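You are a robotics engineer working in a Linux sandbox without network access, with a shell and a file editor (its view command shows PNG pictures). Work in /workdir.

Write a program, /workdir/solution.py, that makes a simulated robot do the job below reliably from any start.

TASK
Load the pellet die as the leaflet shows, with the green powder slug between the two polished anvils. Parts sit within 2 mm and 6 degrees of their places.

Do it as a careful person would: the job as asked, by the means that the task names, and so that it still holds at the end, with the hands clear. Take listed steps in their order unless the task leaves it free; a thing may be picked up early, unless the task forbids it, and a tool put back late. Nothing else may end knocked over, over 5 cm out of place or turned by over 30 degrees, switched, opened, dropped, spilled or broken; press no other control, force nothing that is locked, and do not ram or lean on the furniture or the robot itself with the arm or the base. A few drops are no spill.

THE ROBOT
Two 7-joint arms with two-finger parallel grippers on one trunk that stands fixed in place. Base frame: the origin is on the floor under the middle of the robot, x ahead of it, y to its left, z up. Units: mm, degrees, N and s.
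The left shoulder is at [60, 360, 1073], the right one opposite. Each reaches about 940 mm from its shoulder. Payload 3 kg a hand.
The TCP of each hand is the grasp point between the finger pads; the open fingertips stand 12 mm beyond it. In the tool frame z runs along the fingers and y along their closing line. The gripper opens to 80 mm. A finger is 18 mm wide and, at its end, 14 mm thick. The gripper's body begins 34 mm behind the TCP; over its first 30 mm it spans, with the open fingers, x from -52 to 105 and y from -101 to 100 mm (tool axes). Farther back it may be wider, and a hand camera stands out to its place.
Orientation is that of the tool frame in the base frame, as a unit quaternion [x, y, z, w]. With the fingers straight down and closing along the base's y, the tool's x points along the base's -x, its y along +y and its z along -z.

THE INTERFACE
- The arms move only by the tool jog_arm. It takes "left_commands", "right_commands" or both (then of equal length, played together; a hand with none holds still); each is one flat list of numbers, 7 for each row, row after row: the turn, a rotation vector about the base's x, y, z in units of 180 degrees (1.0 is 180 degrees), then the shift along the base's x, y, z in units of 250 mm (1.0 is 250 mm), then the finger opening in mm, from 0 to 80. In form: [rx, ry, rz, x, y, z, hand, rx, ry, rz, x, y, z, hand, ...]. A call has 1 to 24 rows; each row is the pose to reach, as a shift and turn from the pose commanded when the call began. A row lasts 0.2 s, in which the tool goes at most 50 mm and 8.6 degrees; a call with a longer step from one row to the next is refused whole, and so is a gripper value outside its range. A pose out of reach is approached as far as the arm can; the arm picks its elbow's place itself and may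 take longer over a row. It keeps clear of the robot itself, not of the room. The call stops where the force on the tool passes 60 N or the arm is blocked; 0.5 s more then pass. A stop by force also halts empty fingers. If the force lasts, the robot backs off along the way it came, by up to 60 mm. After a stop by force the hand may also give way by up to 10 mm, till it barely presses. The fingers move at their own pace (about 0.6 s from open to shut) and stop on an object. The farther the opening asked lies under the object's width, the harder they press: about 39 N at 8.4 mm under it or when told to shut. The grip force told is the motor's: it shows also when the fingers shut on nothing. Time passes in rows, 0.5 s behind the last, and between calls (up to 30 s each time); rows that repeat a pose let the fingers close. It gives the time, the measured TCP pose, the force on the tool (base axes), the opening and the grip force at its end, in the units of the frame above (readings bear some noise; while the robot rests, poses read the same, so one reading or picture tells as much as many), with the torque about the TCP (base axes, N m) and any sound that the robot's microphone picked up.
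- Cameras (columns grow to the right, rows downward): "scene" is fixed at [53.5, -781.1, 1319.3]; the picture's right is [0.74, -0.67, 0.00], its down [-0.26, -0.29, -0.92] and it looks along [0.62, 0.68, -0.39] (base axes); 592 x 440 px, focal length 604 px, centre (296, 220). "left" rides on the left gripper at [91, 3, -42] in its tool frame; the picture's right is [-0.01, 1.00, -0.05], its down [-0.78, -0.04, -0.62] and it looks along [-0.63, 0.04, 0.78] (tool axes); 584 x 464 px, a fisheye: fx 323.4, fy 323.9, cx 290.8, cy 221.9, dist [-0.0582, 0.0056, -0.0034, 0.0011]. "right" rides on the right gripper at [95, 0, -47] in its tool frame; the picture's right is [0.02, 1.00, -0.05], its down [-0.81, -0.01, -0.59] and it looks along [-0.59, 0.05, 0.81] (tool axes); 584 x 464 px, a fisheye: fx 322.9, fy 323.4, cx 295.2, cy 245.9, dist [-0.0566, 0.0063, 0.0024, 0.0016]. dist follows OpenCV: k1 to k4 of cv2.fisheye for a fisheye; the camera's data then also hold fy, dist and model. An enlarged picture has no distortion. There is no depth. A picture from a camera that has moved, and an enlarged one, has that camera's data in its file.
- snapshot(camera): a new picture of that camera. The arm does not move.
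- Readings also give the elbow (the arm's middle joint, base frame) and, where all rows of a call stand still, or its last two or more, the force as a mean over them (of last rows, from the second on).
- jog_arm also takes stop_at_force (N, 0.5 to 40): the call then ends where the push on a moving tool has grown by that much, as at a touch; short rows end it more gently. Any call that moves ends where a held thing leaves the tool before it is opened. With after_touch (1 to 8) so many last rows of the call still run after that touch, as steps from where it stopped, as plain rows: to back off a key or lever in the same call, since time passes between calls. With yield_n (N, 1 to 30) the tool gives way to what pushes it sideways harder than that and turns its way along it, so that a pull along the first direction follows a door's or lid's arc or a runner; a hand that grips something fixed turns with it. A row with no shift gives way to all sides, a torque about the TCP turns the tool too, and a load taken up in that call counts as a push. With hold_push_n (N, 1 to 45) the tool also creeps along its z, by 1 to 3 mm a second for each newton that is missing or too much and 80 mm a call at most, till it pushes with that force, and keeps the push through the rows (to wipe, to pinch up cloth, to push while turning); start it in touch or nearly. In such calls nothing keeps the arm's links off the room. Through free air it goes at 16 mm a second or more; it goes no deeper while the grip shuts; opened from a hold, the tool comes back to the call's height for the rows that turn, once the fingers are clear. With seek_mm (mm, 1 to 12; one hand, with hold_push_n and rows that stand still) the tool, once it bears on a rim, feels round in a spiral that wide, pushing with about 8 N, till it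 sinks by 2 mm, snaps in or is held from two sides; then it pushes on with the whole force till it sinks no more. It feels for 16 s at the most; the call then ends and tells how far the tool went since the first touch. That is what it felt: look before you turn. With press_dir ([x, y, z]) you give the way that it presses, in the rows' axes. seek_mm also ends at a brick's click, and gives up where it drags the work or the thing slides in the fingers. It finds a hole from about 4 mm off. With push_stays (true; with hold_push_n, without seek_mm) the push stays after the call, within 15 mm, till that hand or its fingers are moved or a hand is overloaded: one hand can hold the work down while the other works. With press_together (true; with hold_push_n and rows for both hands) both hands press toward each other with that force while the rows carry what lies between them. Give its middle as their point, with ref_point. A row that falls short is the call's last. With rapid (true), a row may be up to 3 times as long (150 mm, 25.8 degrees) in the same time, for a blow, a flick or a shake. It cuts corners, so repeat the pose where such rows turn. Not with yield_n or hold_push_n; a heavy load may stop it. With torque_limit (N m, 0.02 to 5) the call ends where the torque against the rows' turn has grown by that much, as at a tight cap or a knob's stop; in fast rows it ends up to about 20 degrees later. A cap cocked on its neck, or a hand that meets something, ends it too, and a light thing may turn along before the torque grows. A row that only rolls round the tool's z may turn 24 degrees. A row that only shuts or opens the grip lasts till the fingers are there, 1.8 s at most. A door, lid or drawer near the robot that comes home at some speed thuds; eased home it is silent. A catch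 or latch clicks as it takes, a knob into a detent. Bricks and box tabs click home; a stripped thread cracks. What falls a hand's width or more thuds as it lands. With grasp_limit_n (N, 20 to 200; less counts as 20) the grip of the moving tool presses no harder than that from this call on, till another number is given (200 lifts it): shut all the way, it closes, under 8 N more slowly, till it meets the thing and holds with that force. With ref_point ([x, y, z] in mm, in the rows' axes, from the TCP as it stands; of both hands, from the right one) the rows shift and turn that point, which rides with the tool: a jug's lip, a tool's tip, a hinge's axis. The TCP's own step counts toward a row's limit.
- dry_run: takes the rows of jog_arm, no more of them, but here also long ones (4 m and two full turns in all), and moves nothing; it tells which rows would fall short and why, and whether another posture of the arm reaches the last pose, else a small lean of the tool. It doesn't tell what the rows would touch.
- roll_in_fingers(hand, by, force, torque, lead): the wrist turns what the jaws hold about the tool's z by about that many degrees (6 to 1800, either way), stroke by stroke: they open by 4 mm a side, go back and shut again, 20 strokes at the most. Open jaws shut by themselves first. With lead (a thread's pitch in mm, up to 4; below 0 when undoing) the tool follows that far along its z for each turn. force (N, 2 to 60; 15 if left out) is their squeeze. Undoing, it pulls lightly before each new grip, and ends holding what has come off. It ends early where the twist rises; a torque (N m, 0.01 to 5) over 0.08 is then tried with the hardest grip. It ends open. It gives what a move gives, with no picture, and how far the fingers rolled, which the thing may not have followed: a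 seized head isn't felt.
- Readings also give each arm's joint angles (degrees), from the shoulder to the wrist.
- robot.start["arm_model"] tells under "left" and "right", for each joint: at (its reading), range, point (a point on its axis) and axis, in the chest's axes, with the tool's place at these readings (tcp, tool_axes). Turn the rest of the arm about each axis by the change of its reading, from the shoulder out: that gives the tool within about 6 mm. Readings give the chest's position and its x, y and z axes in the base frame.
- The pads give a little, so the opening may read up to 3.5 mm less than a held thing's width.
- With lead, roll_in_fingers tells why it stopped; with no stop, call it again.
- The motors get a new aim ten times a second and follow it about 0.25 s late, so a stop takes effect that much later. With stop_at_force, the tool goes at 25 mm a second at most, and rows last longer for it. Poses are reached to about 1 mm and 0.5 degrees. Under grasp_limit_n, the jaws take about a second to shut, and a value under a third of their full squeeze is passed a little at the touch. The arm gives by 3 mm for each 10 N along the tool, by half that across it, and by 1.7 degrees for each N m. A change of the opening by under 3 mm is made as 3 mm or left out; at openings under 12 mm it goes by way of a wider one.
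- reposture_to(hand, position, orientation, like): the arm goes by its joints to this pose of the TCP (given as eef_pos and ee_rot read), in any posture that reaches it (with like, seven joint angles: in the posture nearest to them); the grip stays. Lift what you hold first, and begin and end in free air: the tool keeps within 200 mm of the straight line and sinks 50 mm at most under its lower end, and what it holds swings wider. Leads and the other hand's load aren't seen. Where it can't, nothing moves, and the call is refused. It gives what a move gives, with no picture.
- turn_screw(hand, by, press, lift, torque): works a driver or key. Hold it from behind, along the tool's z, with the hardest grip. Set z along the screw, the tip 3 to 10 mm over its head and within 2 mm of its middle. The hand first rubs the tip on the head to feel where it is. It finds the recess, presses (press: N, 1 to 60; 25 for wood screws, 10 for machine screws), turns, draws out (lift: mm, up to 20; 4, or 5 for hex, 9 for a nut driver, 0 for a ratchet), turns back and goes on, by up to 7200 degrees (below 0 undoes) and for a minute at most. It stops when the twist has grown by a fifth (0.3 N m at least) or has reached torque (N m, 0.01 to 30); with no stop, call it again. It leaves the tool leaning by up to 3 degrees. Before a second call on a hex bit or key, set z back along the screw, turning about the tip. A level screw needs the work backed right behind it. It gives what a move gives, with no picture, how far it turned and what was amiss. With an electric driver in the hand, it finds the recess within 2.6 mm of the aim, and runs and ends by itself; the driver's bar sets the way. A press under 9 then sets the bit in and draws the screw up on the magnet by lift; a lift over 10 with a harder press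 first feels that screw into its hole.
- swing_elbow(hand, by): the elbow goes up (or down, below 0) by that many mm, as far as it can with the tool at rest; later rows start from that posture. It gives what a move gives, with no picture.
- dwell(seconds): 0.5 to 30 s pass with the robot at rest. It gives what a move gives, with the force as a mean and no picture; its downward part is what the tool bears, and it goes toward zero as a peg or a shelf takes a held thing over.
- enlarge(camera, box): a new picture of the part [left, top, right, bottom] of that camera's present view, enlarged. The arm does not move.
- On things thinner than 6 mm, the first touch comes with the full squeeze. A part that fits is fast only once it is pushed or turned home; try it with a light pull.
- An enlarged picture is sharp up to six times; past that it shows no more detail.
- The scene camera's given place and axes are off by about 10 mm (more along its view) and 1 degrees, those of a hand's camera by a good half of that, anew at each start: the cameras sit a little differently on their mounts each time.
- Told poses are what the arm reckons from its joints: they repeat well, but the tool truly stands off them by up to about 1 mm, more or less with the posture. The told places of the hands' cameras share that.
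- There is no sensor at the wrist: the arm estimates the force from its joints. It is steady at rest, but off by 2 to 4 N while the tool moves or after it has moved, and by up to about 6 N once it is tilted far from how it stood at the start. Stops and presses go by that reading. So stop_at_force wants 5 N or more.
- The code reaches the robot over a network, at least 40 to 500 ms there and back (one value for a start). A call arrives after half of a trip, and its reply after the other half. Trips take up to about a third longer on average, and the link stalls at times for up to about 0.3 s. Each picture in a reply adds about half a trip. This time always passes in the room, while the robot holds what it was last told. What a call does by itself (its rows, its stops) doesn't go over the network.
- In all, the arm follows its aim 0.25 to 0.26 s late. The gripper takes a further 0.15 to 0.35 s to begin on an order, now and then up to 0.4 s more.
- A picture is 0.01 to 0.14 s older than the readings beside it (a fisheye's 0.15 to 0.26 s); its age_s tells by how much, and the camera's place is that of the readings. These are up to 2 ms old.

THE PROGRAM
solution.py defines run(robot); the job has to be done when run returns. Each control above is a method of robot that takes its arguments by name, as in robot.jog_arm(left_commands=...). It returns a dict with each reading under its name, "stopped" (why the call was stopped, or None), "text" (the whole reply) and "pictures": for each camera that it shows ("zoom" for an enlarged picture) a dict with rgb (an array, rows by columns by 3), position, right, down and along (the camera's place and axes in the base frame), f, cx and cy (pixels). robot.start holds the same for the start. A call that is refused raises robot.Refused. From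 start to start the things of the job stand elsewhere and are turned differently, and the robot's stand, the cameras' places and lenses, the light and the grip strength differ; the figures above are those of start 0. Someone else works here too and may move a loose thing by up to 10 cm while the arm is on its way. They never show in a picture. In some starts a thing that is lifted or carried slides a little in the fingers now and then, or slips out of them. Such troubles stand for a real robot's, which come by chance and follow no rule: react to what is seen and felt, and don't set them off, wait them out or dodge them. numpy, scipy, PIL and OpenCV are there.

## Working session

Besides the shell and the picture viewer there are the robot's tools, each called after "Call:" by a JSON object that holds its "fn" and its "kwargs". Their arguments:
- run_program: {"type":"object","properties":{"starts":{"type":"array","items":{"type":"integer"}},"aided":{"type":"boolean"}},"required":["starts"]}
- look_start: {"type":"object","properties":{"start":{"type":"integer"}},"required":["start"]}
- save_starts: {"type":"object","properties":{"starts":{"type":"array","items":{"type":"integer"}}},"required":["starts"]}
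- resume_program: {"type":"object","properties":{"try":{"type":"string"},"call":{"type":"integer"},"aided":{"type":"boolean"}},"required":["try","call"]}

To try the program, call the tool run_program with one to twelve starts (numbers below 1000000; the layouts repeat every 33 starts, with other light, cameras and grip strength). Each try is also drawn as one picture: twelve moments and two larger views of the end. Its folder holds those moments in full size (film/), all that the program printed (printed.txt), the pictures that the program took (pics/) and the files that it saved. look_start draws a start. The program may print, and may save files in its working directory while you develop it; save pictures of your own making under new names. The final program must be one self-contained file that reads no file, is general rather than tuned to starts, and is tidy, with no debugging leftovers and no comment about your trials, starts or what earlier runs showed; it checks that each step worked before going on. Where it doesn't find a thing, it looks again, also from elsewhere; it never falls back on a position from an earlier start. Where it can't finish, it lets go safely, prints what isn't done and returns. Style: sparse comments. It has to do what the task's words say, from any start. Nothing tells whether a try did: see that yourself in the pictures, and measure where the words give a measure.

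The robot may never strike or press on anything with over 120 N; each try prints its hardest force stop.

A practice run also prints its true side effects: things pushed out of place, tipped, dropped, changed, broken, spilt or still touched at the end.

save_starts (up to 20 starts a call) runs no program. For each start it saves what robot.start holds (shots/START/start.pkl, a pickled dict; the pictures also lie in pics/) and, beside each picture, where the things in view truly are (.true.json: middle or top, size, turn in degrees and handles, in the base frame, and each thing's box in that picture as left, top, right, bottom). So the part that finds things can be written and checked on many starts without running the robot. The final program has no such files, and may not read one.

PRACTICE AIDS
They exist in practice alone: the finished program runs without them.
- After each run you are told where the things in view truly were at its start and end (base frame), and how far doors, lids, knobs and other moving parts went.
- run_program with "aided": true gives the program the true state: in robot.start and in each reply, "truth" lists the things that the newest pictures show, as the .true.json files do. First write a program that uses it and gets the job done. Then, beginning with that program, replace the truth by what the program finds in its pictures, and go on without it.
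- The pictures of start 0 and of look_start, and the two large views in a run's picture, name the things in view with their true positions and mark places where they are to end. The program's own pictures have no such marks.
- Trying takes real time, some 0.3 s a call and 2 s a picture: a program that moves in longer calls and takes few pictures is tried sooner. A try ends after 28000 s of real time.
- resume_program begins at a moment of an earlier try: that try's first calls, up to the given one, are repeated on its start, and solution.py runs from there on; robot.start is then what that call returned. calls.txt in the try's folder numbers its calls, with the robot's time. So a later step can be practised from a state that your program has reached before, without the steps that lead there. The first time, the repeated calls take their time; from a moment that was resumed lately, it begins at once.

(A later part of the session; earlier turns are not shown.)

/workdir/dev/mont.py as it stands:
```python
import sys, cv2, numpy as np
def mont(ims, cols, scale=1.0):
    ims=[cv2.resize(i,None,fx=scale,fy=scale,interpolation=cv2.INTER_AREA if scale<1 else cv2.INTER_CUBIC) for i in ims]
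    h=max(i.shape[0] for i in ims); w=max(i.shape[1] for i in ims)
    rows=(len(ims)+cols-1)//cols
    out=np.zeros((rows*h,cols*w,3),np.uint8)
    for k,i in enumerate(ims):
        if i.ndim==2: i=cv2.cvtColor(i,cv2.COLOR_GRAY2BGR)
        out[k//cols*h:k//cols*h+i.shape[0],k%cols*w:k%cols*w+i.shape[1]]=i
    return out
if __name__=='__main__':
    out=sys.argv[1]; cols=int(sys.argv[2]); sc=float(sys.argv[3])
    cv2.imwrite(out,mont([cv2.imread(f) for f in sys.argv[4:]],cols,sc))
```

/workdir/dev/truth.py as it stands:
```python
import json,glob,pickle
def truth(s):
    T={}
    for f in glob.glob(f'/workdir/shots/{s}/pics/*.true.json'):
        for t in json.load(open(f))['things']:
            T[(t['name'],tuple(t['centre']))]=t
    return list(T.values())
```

View /workdir/dev/m3.png

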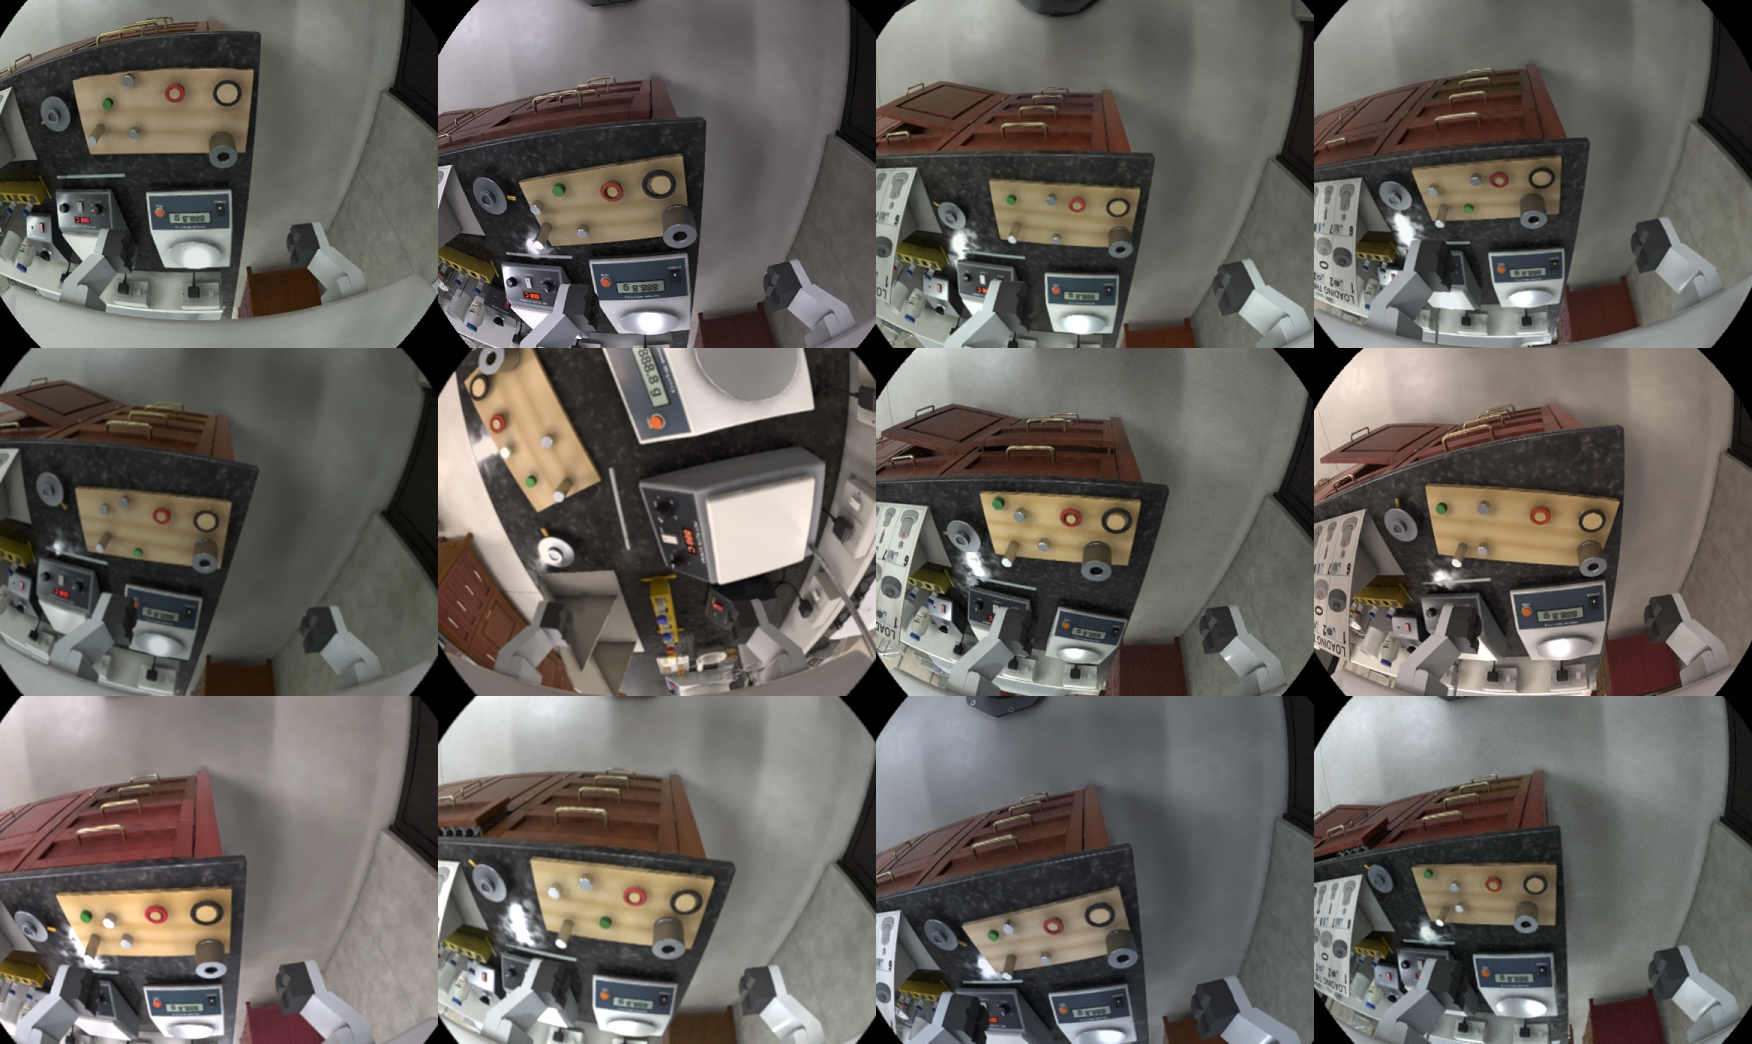

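```bash
cd /workdir; cat > solution.py <<'E'
import numpy as np, pickle, time
from scipy.spatial.transform import Rotation as R
def run(robot):
    s=robot.start
    print(s['truth'])
    r=robot.enlarge(camera='scene',box=[300,90,592,435]); print(r['text']); print({k:(v if k!='rgb' else v.shape) for k,v in r['pictures']['zoom'].items()})
    for box in ([350,115,450,225],[420,130,540,260],[500,150,592,290],[310,195,410,320],[390,230,520,380],[480,270,592,410]):
        r=robot.enlarge(camera='scene',box=box)
    def move(hand,d,n=8,g=80):
        rows=[]
        for i in range(1,n+1): rows+=[0,0,0]+list(np.array(d)*i/n/250)+[g]
        r=robot.jog_arm(**{hand+'_commands':rows}); print(r['text'], list(r.keys()), list(r.get('pictures',{}).keys())); return r
    p=np.array(s['left_eef_pos'])
    r=move('left',np.array([700,0,1000])-p)
    r=robot.snapshot(camera='left'); print(r['text'])
    r=move('left',[-26,-72,-60])
    r=robot.snapshot(camera='left')
    r=robot.enlarge(camera='left',box=[190,70,390,270]); print(r['text']); print({k:(v if k!='rgb' else v.shape) for k,v in r['pictures']['zoom'].items()})
    r=robot.enlarge(camera='scene',box=[260,205,330,265])
    r=robot.enlarge(camera='scene',box=[165,150,245,225])
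    r=robot.enlarge(camera='scene',box=[225,170,305,235])
    r=move('left',[-14,300,0],g=80)
    r=robot.snapshot(camera='left')
    r=move('left',[0,0,0],g=0,n=3)
    r=robot.snapshot(camera='left')
    r=robot.enlarge(camera='left',box=[190,250,390,450])
    r=robot.snapshot(camera='scene')
    r=robot.enlarge(camera='scene',box=[150,110,250,210])
E
```

```text
(no output)
```

Call:
{"fn": "run_program", "kwargs": {"starts": [0], "aided": true}}

```text
start 0: the program ran to its end; ended at 14 s after 22 calls; force stops 0; side effects: none; picture: runs/003_start0/film.png
truly, at the start (base frame, mm): die foot middle [674.0, -72.0, 864.0], turned -161.0 degrees; large seal ring middle [661.0, 263.0, 869.0], turned -4.0 degrees; polished anvil middle [629.0, 105.0, 866.0], turned -113.0 degrees; die barrel middle [762.0, 256.0, 881.0], turned 99.0 degrees; green powder slug middle [667.0, 59.0, 864.0], turned -169.0 degrees; polished anvil middle [728.0, 99.0, 866.0], turned -60.0 degrees; long plunger middle [716.0, 31.0, 882.0], turned -51.0 degrees; small seal ring middle [658.0, 180.0, 869.0], turned -7.0 degrees; die leaflet middle [686.0, -392.0, 982.0], turned -90.0 degrees; die parts board middle [700.0, 147.0, 860.0], turned -92.0 degrees; balance power switch middle [907.0, 251.0, 895.0], turned to -7.0 degrees (shut -7.0, open 7.0); balance tare button middle [909.0, 122.0, 896.0], slid to -0.0 (shut 0.0, open 3.0); chalk suspension tube middle [875.0, -228.0, 902.0], turned -90.0 degrees; chalk suspension tube middle [876.0, -305.0, 902.0], turned -90.0 degrees; hot plate stirrer speed dial middle [896.0, -123.0, 902.0], turned to 101.3 degrees (shut 0.0, open 240.0)
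truly, at the end (base frame, mm): die foot middle [674.0, -72.0, 864.0], turned -161.0 degrees; large seal ring middle [661.0, 263.0, 869.0], turned -4.0 degrees; polished anvil middle [629.0, 105.0, 866.0], turned -113.0 degrees; die barrel middle [762.0, 256.0, 881.0], turned 99.0 degrees; green powder slug middle [667.0, 59.0, 864.0], turned -169.0 degrees; polished anvil middle [728.0, 99.0, 866.0], turned -60.0 degrees; long plunger middle [716.0, 31.0, 882.0], turned -51.0 degrees; small seal ring middle [658.0, 180.0, 869.0], turned -7.0 degrees; die parts board middle [700.0, 147.0, 860.0], turned -92.0 degrees; balance power switch middle [907.0, 251.0, 895.0], turned to -7.0 degrees (shut -7.0, open 7.0); balance tare button middle [909.0, 122.0, 896.0], slid to -0.0 (shut 0.0, open 3.0); glass rod middle [839.0, -45.0, 853.0], turned -90.0 degrees; die leaflet middle [686.0, -392.0, 982.0], turned -90.0 degrees; main bench first top drawer middle [773.0, 40.0, 677.0], slid to 0.0 (shut 0.0, open 370.0); hot plate stirrer heat dial middle [895.0, -26.0, 902.0], turned to 200.2 degrees (shut 0.0, open 240.0); balance middle [1002.0, 186.0, 883.0], turned -90.0 degrees
truly, parts that move: balance power switch turns from -7 (shut) to 7 (open) degrees: -7 at the start, -7 to -7 on the way, -7 at the end; balance tare button slides from 0 (shut) to 3 (open) mm: -0 at the start, -0 to -0 on the way, -0 at the end; hot plate stirrer speed dial turns from 0 (shut) to 240 (open) degrees: 101.3 at the start, 101.3 to 101.3 on the way, 101.3 at the end; hot plate stirrer heat dial turns from 0 (shut) to 240 (open) degrees: 200.2 at the start, 200.2 to 200.2 on the way, 200.2 at the end; hot plate stirrer power switch turns from -7 (shut) to 7 (open) degrees: -7 at the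 start, -7 to -7 on the way, -7 at the end; main bench first top drawer slides from 0 (shut) to 370 (open) mm: 0 at the start, 0 to 0 on the way, 0 at the end
t_eef_pos: [659.9, 228.0, 939.9]
left_ee_rot: [0.001, 1.0, -0.002, 0.001]
left_ft_force: [-0.5, -1.9, 1.9]
left_wrist_torque: [0.25, -0.04, 0.09]
left_grip_width: 80.0
left_finger_force: 0.0
left_joint angles: [-39.8, 34.5, 58.0, 110.2, -35.5, 55.4, 35.0]
left_elbow: [269.9, 444.0, 1308.9]
right_eef_pos: [526.1, -182.2, 1148.2]
right_ee_rot: [0.0, 1.0, 0.0, 0.0]
right_ft_force: [-0.2, -1.6, 0.1]
right_wrist_torque: [0.22, 0.05, 0.1]
right_grip_width: 80.0
right_finger_force: 0.0
right_joint angles: [14.2, -11.1, 6.2, 119.6, 1.3, 71.5, 19.9]
right_elbow: [76.8, -347.0, 1399.1]
left joints allow a turn about the tool's z of: [260.0, -100.0]
chest position: [0.1, -0.1, 1072.9]
chest axes: [[1.0, 0.0001, -0.0001], [-0.0001, 1.0, 0.0], [0.0001, 0.0, 1.0]] ['stopped', 'text', 'time_s', 'left_eef_pos', 'left_ee_rot', 'left_ft_force', 'left_wrist_torque', 'left_grip_width', 'left_finger_force', 'left_joint angles', 'left_elbow', 'right_eef_pos', 'right_ee_rot', 'right_ft_force', 'right_wrist_torque', 'right_grip_width', 'right_finger_force', 'right_joint angles', 'right_elbow', "left joints allow a turn about the tool's z of", 'chest position', 'chest axes', 'truth', 'pictures'] []
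time_s: 13.2
left_eef_pos: [659.9, 227.8, 940.0]
left_ee_rot: [0.001, 1.0, 0.0, 0.0]
left_ft_force: [-0.6, -1.9, 2.1]
left_mean force: [-0.56, -1.94, 2.03]
left_wrist_torque: [0.25, -0.09, 0.08]
left_grip_width: 0.0
left_finger_force: 29.3
left_joint angles: [-39.6, 34.5, 57.9, 110.1, -35.5, 55.6, 35.0]
left_elbow: [270.0, 443.2, 1309.0]
right_eef_pos: [526.1, -182.3, 1148.3]
right_ee_rot: [0.0, 1.0, 0.0, 0.0]
right_ft_force: [-0.2, -1.5, 0.1]
right_mean force: [-0.27, -1.57, 0.17]
right_wrist_torque: [0.22, 0.04, 0.1]
right_grip_width: 80.0
right_finger_force: 0.1
right_joint angles: [14.2, -11.1, 6.2, 119.5, 1.3, 71.5, 19.9]
right_elbow: [76.8, -347.0, 1399.1]
left joints allow a turn about the tool's z of: [260.0, -100.0]
chest position: [-0.0, -0.1, 1072.9]
chest axes: [[1.0, 0.0, 0.0], [0.0, 1.0, 0.0], [0.0, 0.0, 1.0]] ['stopped', 'text', 'time_s', 'left_eef_pos', 'left_ee_rot', 'left_ft_force', 'left_mean force', 'left_wrist_torque', 'left_grip_width', 'left_finger_force', 'left_joint angles', 'left_elbow', 'right_eef_pos', 'right_ee_rot', 'right_ft_force', 'right_mean force', 'right_wrist_torque', 'right_grip_width', 'right_finger_force', 'right_joint angles', 'right_elbow', "left joints allow a turn about the tool's z of", 'chest position', 'chest axes', 'truth', 'pictures'] []
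```

```bash
cd /workdir; ls runs/003_start0 runs/003_start0/*/; cat runs/003_start0/calls.txt; head -60 runs/003_start0/printed.txt | cut -c1-600
```

```text
runs/003_start0:
calls.txt
film
film.png
pics
printed.txt
solution.py

runs/003_start0/film/:
00_0s.png
01_0s.png
02_8s.png
03_8s.png
04_8s.png
05_13s.png
06_13s.png
07_14s.png
08_14s.png
09_14s.png
10_14s.png
11_14s.png

runs/003_start0/pics/:
000_left.json
000_left.png
000_right.json
000_right.png
000_scene.json
000_scene.png
001_zoom.json
001_zoom.png
002_zoom.json
002_zoom.png
003_zoom.json
003_zoom.png
004_zoom.json
004_zoom.png
005_zoom.json
005_zoom.png
006_zoom.json
006_zoom.png
007_zoom.json
007_zoom.png
009_left.json
009_left.png
012_left.json
012_left.png
013_zoom.json
013_zoom.png
014_zoom.json
014_zoom.png
015_zoom.json
015_zoom.png
016_zoom.json
016_zoom.png
018_left.json
018_left.png
021_left.json
021_left.png
022_zoom.json
022_zoom.png
023_scene.json
023_scene.png
024_zoom.json
024_zoom.png
1 0.1 s enlarge
2 0.3 s enlarge
3 0.6 s enlarge
4 0.8 s enlarge
5 1.1 s enlarge
6 1.3 s enlarge
7 1.6 s enlarge
8 4.0 s jog_arm
9 4.1 s snapshot
10 7.5 s jog_arm
11 7.7 s snapshot
12 8.0 s enlarge
13 8.2 s enlarge
14 8.4 s enlarge
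15 8.7 s enlarge
16 11.1 s jog_arm
17 11.2 s snapshot
18 13.2 s jog_arm
19 13.4 s snapshot
20 13.6 s enlarge
21 13.8 s snapshot
22 14.1 s enlarge
[{'name': 'die foot', 'centre': [674.0, -72.0, 864.0], 'size': [76.0, 93.0, 30.0], 'yaw': -161.0, 'tilt': 0, 'foot_top_z': [849.0, 879.0]}, {'name': 'large seal ring', 'centre': [661.0, 263.0, 869.0], 'size': [46.0, 46.0, 5.0], 'yaw': -4.0, 'tilt': 0, 'foot_top_z': [867.0, 871.0]}, {'name': 'polished anvil', 'centre': [629.0, 105.0, 866.0], 'size': [19.0, 19.0, 15.0], 'yaw': -113.0, 'tilt': 0, 'foot_top_z': [859.0, 874.0]}, {'name': 'die barrel', 'centre': [762.0, 256.0, 881.0], 'size': [48.0, 48.0, 46.0], 'yaw': 99.0, 'tilt': 0, 'foot_top_z': [859.0, 904.0]}, {'name': 'green powder slug', 'ce
1.28 times; it has an f, cx and cy of its own
{'position': array([  53.5, -781.1, 1319.3]), 'right': array([ 0.7437, -0.6686,  0.    ]), 'down': array([-0.2614, -0.2908, -0.9204]), 'along': array([ 0.6153,  0.6845, -0.391 ]), 'f': 770.9, 'cx': 214.5, 'cy': 165.8, 'age_s': 0.105, 'rgb': (440, 592, 3)}
time_s: 4.0
left_eef_pos: [699.7, -0.1, 1000.1]
left_ee_rot: [0.0, 1.0, 0.001, 0.0]
left_ft_force: [1.5, -0.2, 0.5]
left_wrist_torque: [-0.12, 0.24, -0.07]
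left_grip_width: 80.0
left_finger_force: 0.0
left_joint angles: [22.3, 38.3, 10.1, 73.6, -6.8, 68.8, 32.7]
left_elbow: [294.9, 248.1, 1270.8]
right_eef_pos: [525.5, -182.1, 1148.5]
right_ee_rot: [0.0, 1.0, 0.0, 0.0]
right_ft_force: [0.4, -1.1, -0.4]
right_wrist_torque: [0.19, -0.05, -0.06]
right_grip_width: 80.0
right_finger_force: 0.1
right_joint angles: [14.2, -11.2, 6.2, 119.6, 1.3, 71.5, 19.9]
right_elbow: [76.0, -347.1, 1399.0]
left joints allow a turn about the tool's z of: [260.0, -90.0]
chest position: [-0.2, 0.1, 1072.9]
chest axes: [[1.0, 0.0, 0.0002], [0.0, 1.0, -0.0002], [-0.0002, 0.0002, 1.0]] ['stopped', 'text', 'time_s', 'left_eef_pos', 'left_ee_rot', 'left_ft_force', 'left_wrist_torque', 'left_grip_width', 'left_finger_force', 'left_joint angles', 'left_elbow', 'right_eef_pos', 'right_ee_rot', 'right_ft_force', 'right_wrist_torque', 'right_grip_width', 'right_finger_force', 'right_joint angles', 'right_elbow', "left joints allow a turn about the tool's z of", 'chest position', 'chest axes', 'truth', 'pictures'] []
taken
time_s: 7.5
left_eef_pos: [673.7, -72.4, 939.6]
left_ee_rot: [0.0, 1.0, 0.0, 0.0]
left_ft_force: [1.6, -0.4, 1.5]
left_wrist_torque: [0.06, 0.07, 0.07]
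left_grip_width: 80.0
left_finger_force: 0.1
left_joint angles: [5.8, 55.4, 47.7, 69.0, -39.9, 71.8, 52.4]
left_elbow: [344.2, 269.9, 1207.1]
right_eef_pos: [525.9, -182.5, 1148.4]
right_ee_rot: [0.0, 1.0, 0.0, 0.0]
right_ft_force: [0.9, -1.3, -0.6]
right_wrist_torque: [0.1, -0.04, 0.05]
right_grip_width: 80.0
right_finger_force: 0.1
right_joint angles: [14.2, -11.2, 6.2, 119.6, 1.3, 71.5, 19.8]
right_elbow: [76.0, -347.1, 1399.0]
left joints allow a turn about the tool's z of: [270.0, 0.0]
chest position: [0.1, -0.1, 1072.9]
chest axes: [[1.0, 0.0, -0.0001], [0.0, 1.0, 0.0], [0.0001, 0.0, 1.0]] ['stopped', 'text', 'time_s', 'left_eef_pos', 'left_ee_rot', 'left_ft_force', 'left_wrist_torque', 'left_grip_width', 'left_finger_force', 'left_joint angles', 'left_elbow', 'right_eef_pos', 'right_ee_rot', 'right_ft_force', 'right_wrist_torque', 'right_grip_width', 'right_finger_force', 'right_joint angles', 'right_elbow', "left joints allow a turn about the tool's z of", 'chest position', 'chest axes', 'truth', 'pictures'] []
2.55 times; it has an f, cx and cy of its own
{'position': array([583.2, -68. , 981.6]), 'right': array([0.0049, 0.9987, 0.0513]), 'down': array([ 0.7804, -0.036 ,  0.6242]), 'along': array([ 0.6253,  0.037 , -0.7795]), 'f': 823.1, 'cx': 294.4, 'cy': 449.2, 'age_s': 0.209, 'rgb': (584, 584, 3)}
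time_s: 11.1
left_eef_pos: [659.9, 228.0, 939.9]
left_ee_rot: [0.001, 1.0, -0.002, 0.001]
left_ft_force: [-0.5, -1.9, 1.9]
left_wrist_torque: [0.25, -0.04, 0.09]
left_grip_width: 80.0
left_finger_force: 0.0
left_joint angles: [-39.8, 34.5, 58.0, 110.2, -35.5, 55.4, 35.0]
left_elbow: [269.9, 444.0, 1308.9]
right_eef_pos: [526.1, -182.2, 1148.2]
right_ee_rot: [0.0, 1.0, 0.0, 0.0]
right_ft_force: [-0.2, -1.6, 0.1]
right_wrist_torque: [0.22, 0.05, 0.1]
right_grip_width: 80.0
```

View /workdir/runs/003_start0/film.png

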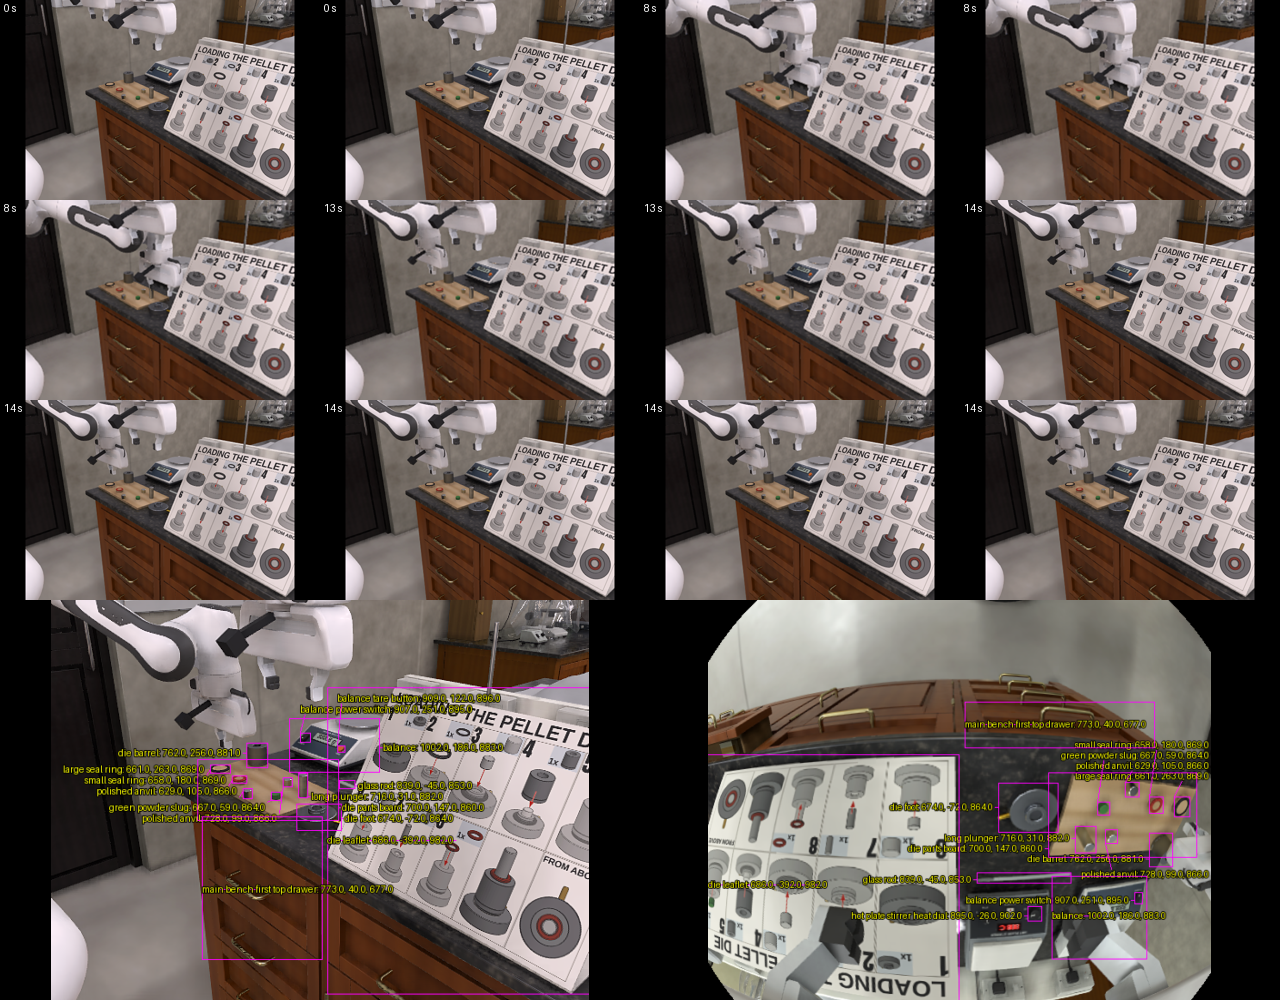

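```bash
cd /workdir; P=runs/003_start0/pics; python3 dev/mont.py dev/m1.png 3 1 $P/00{2,3,4,5,6,7}_zoom.png;  python3 dev/mont.py dev/m2.png 3 1 $P/009_left.png $P/012_left.png $P/013_zoom.png $P/01{4,5,6}_zoom.png $P/018_left.png $P/021_left.png $P/022_zoom.png
```

```text
(no output)
```

View /workdir/dev/m1.png

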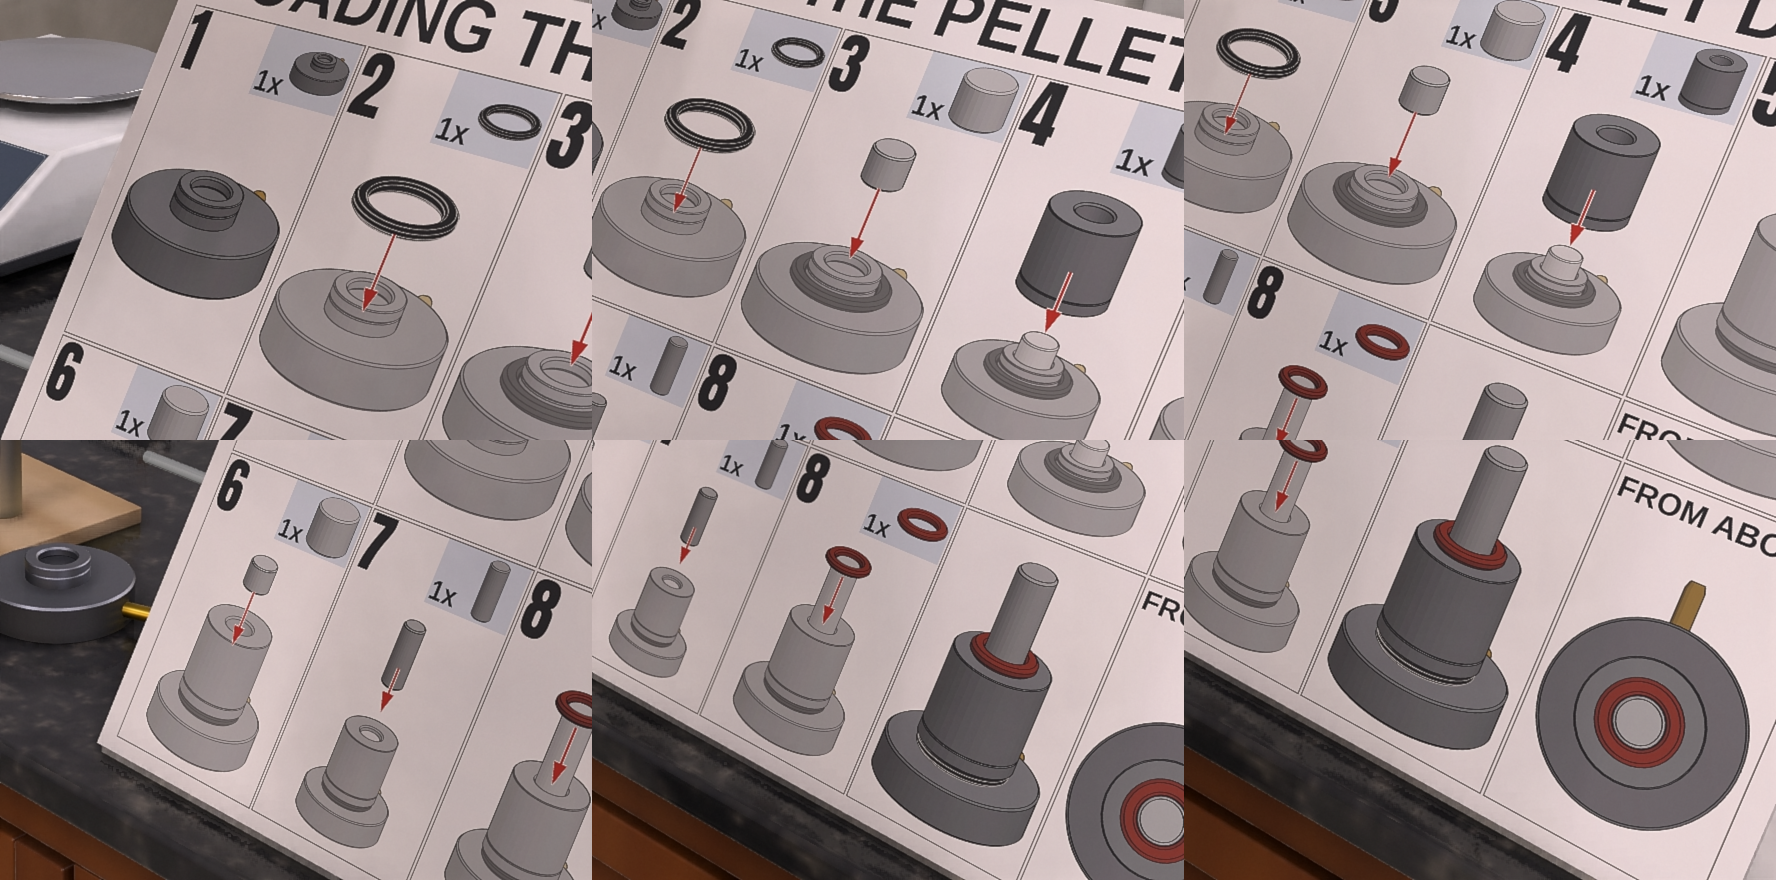

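View /workdir/dev/m2.png

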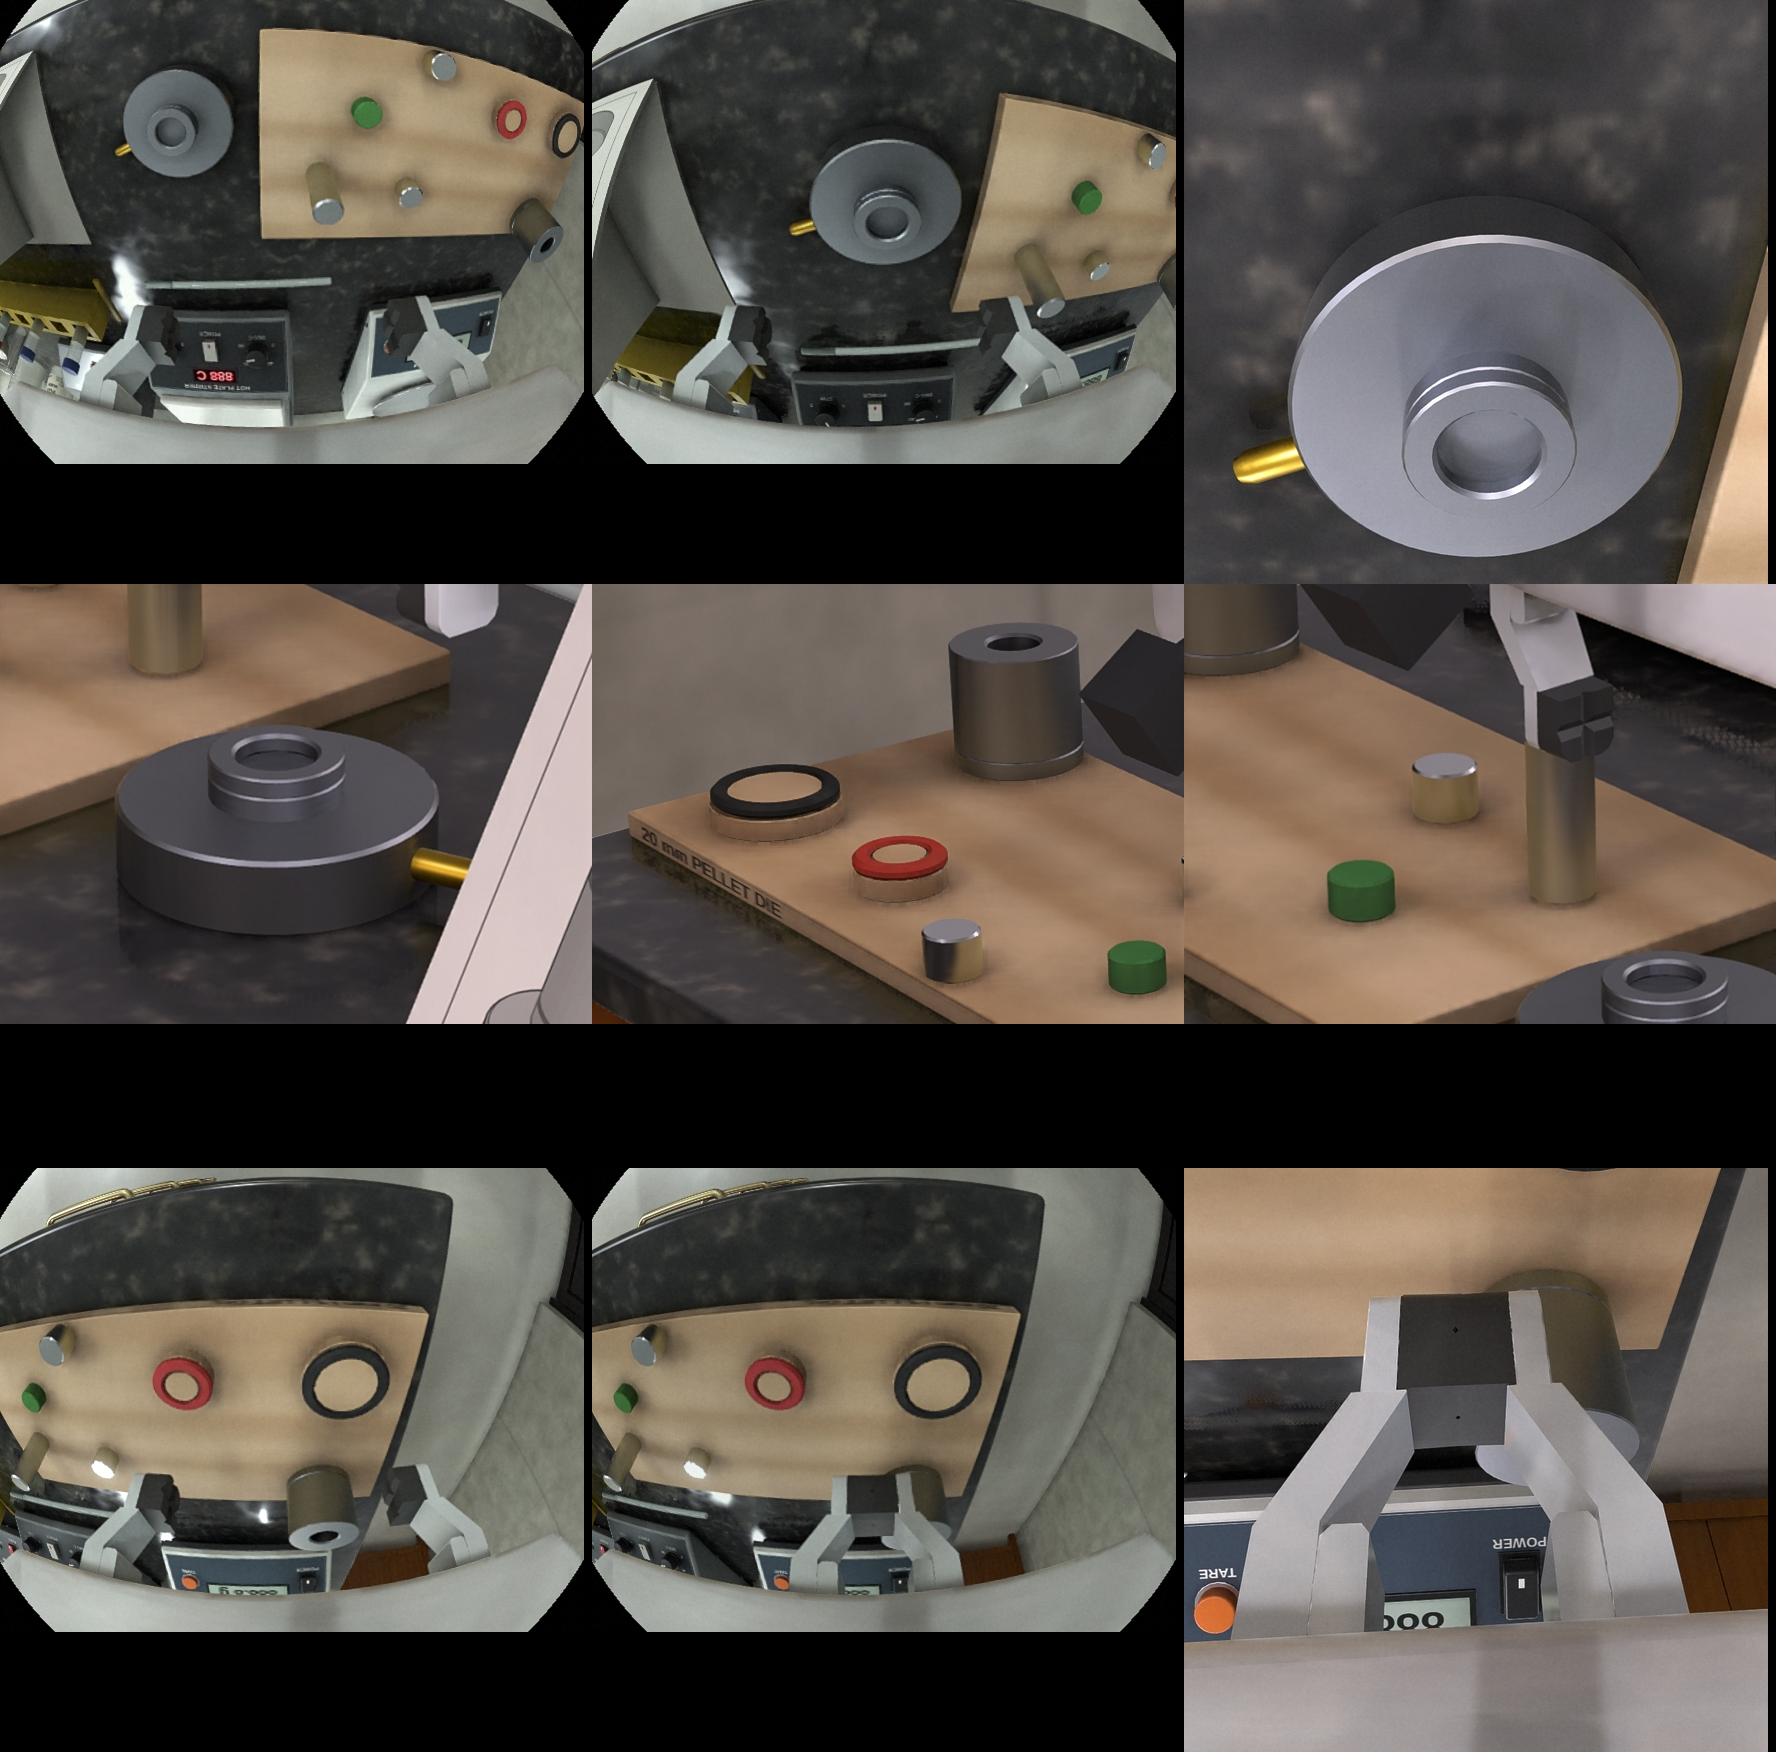

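```bash
cd /workdir; python3 - <<'E'
import sys,pickle; sys.path.insert(0,'dev')
from truth import truth
import numpy as np
short={'die foot':'F','large seal ring':'LR','small seal ring':'SR','die barrel':'B','polished anvil':'A','green powder slug':'S','long plunger':'P'}
for s in range(33):
    out=[]
    TT=[t for t in truth(s) if t['name'] in short]
    for t in sorted(TT,key=lambda t:list(short).index(t['name'])):
        c=np.array(t['centre'][:2]); out.append('%s %d/%d'%(short[t['name']],np.hypot(*(c-[60,360])),np.hypot(*(c-[60,-360]))))
    P=np.array([t['centre'][:2] for t in TT]); r=np.array([t['size'][0]/2 for t in TT])
    D=np.linalg.norm(P[:,None]-P,axis=2)-r-r[:,None]+np.eye(len(P))*999
    print(s,' '.join(out),'gap %d'%D.min())
E
cat > dev/cam.py <<'E'
import numpy as np, cv2
def proj(pic,P):
    d=np.asarray(P,float)-pic['position']
    x,y,z=d@np.array(pic['right']),d@np.array(pic['down']),d@np.array(pic['along'])
    if pic.get('model')=='fisheye':
        r=np.hypot(x,y)+1e-12; th=np.arctan2(r,z); k=pic['dist']
        td=th*(1+k[0]*th**2+k[1]*th**4+k[2]*th**6+k[3]*th**8)
        return np.stack([pic['cx']+pic['f']*td*x/r,pic['cy']+pic['fy']*td*y/r],-1)
    return np.stack([pic['cx']+pic['f']*x/z,pic['cy']+pic.get('fy',pic['f'])*y/z],-1)
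E
python3 - <<'E'
import sys,pickle; sys.path.insert(0,'dev')
from truth import truth; from cam import *; from mont import mont
ims=[]
for s in range(36):
    T={t['name']:t for t in truth(s)}
    st=pickle.load(open(f'shots/{s}/start.pkl','rb'))
    if 'die leaflet' not in T: 
        im=cv2.resize(st['pictures']['right']['rgb'][::-1,::-1,::-1][:260,200:],(300,220)); ims.append(im); continue
    L=T['die leaflet']; a=np.radians(L['yaw']+90); ex=np.array([np.cos(a),np.sin(a),0]); ey=np.array([-np.sin(a),np.cos(a),0])
    u,v=np.meshgrid(np.linspace(225,-225,300),np.linspace(1.1,-1.1,220))
    P=np.array(L['centre'])+u[...,None]*ey+v[...,None]*(ex*90+np.array([0,0,132]))
    pic=st['pictures']['right']; q=proj(pic,P).astype(np.float32)
    im=cv2.remap(pic['rgb'][...,::-1].copy(),q[...,0],q[...,1],cv2.INTER_CUBIC); cv2.putText(im,str(s),(2,20),0,0.7,(0,0,255),2); ims.append(im)
cv2.imwrite('dev/m1.png',mont(ims,6))
E
```

```text
0 F 750/678 LR 608/865 SR 624/805 B 709/933 A 623/734 A 717/810 S 677/737 P 733/763 gap 37
1 F 816/650 LR 662/805 SR 694/765 B 726/878 A 797/797 A 783/711 S 726/708 P 827/758 gap 25
2 F 868/660 LR 680/831 SR 696/775 B 757/895 A 700/735 A 797/820 S 740/692 P 803/751 gap 23
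3 F 904/701 LR 714/806 SR 744/759 B 787/853 A 760/733 A 826/711 S 844/792 P 870/767 gap 15
4 F 817/613 LR 679/790 SR 708/743 B 741/847 A 722/688 A 760/684 S 817/798 P 819/742 gap 22
5 F 778/762 LR 584/434 SR 606/511 B 517/445 A 578/601 A 636/559 S 660/629 P 631/675 gap 18
6 F 832/748 LR 674/888 SR 686/833 B 758/926 A 712/776 A 763/850 S 707/734 P 795/822 gap 24
7 F 771/767 LR 697/987 SR 691/919 B 769/1041 A 690/846 A 778/905 S 711/800 P 788/881 gap 22
8 F 778/765 LR 641/949 SR 648/892 B 740/1020 A 679/846 A 726/898 S 687/813 P 746/860 gap 24
9 F 774/591 LR 618/801 SR 636/743 B 688/834 A 647/681 A 693/667 S 716/763 P 760/737 gap 18
10 F 758/786 LR 638/955 SR 662/910 B 706/1025 A 674/854 A 746/951 S 707/847 P 767/911 gap 24
11 F 750/737 LR 684/978 SR 686/922 B 753/1012 A 702/870 A 755/911 S 689/816 P 776/897 gap 23
12 F 808/734 LR 609/863 SR 638/814 B 690/924 A 708/826 A 709/718 S 657/777 P 789/813 gap 33
13 F 919/794 LR 684/825 SR 724/791 B 748/899 A 754/784 A 818/732 S 806/820 P 854/797 gap 15
14 F 884/729 LR 702/863 SR 719/814 B 775/904 A 741/795 A 758/746 S 801/839 P 812/796 gap 15
15 F 847/704 LR 614/814 SR 653/770 B 682/884 A 703/733 A 749/803 S 744/703 P 806/807 gap 26
16 F 881/705 LR 643/788 SR 682/746 B 704/841 A 708/686 A 774/704 S 790/780 P 823/747 gap 15
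17 F 778/677 LR 588/855 SR 608/800 B 673/898 A 620/767 A 682/801 S 655/703 P 715/780 gap 19
18 F 897/635 LR 738/809 SR 754/755 B 828/878 A 771/694 A 821/673 S 862/781 P 859/731 gap 39
19 F 801/806 LR 678/977 SR 678/912 B 738/1027 A 744/914 A 691/811 S 673/851 P 798/881 gap 14
20 F 884/727 LR 629/801 SR 661/759 B 723/870 A 771/790 A 695/714 S 716/695 P 804/800 gap 14
21 F 771/652 LR 588/816 SR 613/763 B 678/864 A 701/786 A 657/670 S 647/731 P 732/760 gap 34
22 F 879/728 LR 717/862 SR 743/815 B 788/932 A 755/776 A 845/829 S 811/735 P 866/807 gap 27
23 F 857/745 LR 686/896 SR 719/855 B 748/940 A 799/878 A 796/811 S 748/799 P 849/876 gap 12
24 F 892/641 LR 728/819 SR 753/765 B 811/873 A 847/771 A 802/680 S 791/722 P 879/777 gap 15
25 F 861/717 LR 654/821 SR 704/793 B 712/883 A 733/759 A 786/750 S 796/847 P 842/844 gap 22
26 F 830/800 LR 693/965 SR 714/919 B 763/1037 A 726/887 A 799/937 S 770/865 P 854/950 gap 25
27 F 796/695 LR 677/893 SR 691/845 B 757/965 A 709/814 A 716/769 S 793/862 P 823/846 gap 26
28 F 772/770 LR 714/1004 SR 713/948 B 792/1064 A 712/890 A 726/838 S 809/953 P 798/903 gap 32
29 F 717/661 LR 624/878 SR 619/810 B 691/908 A 703/788 A 615/681 S 635/761 P 701/758 gap 12
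30 F 772/631 LR 675/882 SR 694/825 B 755/936 A 696/782 A 792/852 S 740/739 P 805/811 gap 24
31 F 782/784 LR 669/975 SR 688/925 B 744/1029 A 685/865 A 736/844 S 781/949 P 802/917 gap 26
32 F 856/793 LR 707/956 SR 715/898 B 770/1002 A 726/866 A 790/893 S 743/792 P 836/874 gap 11
```

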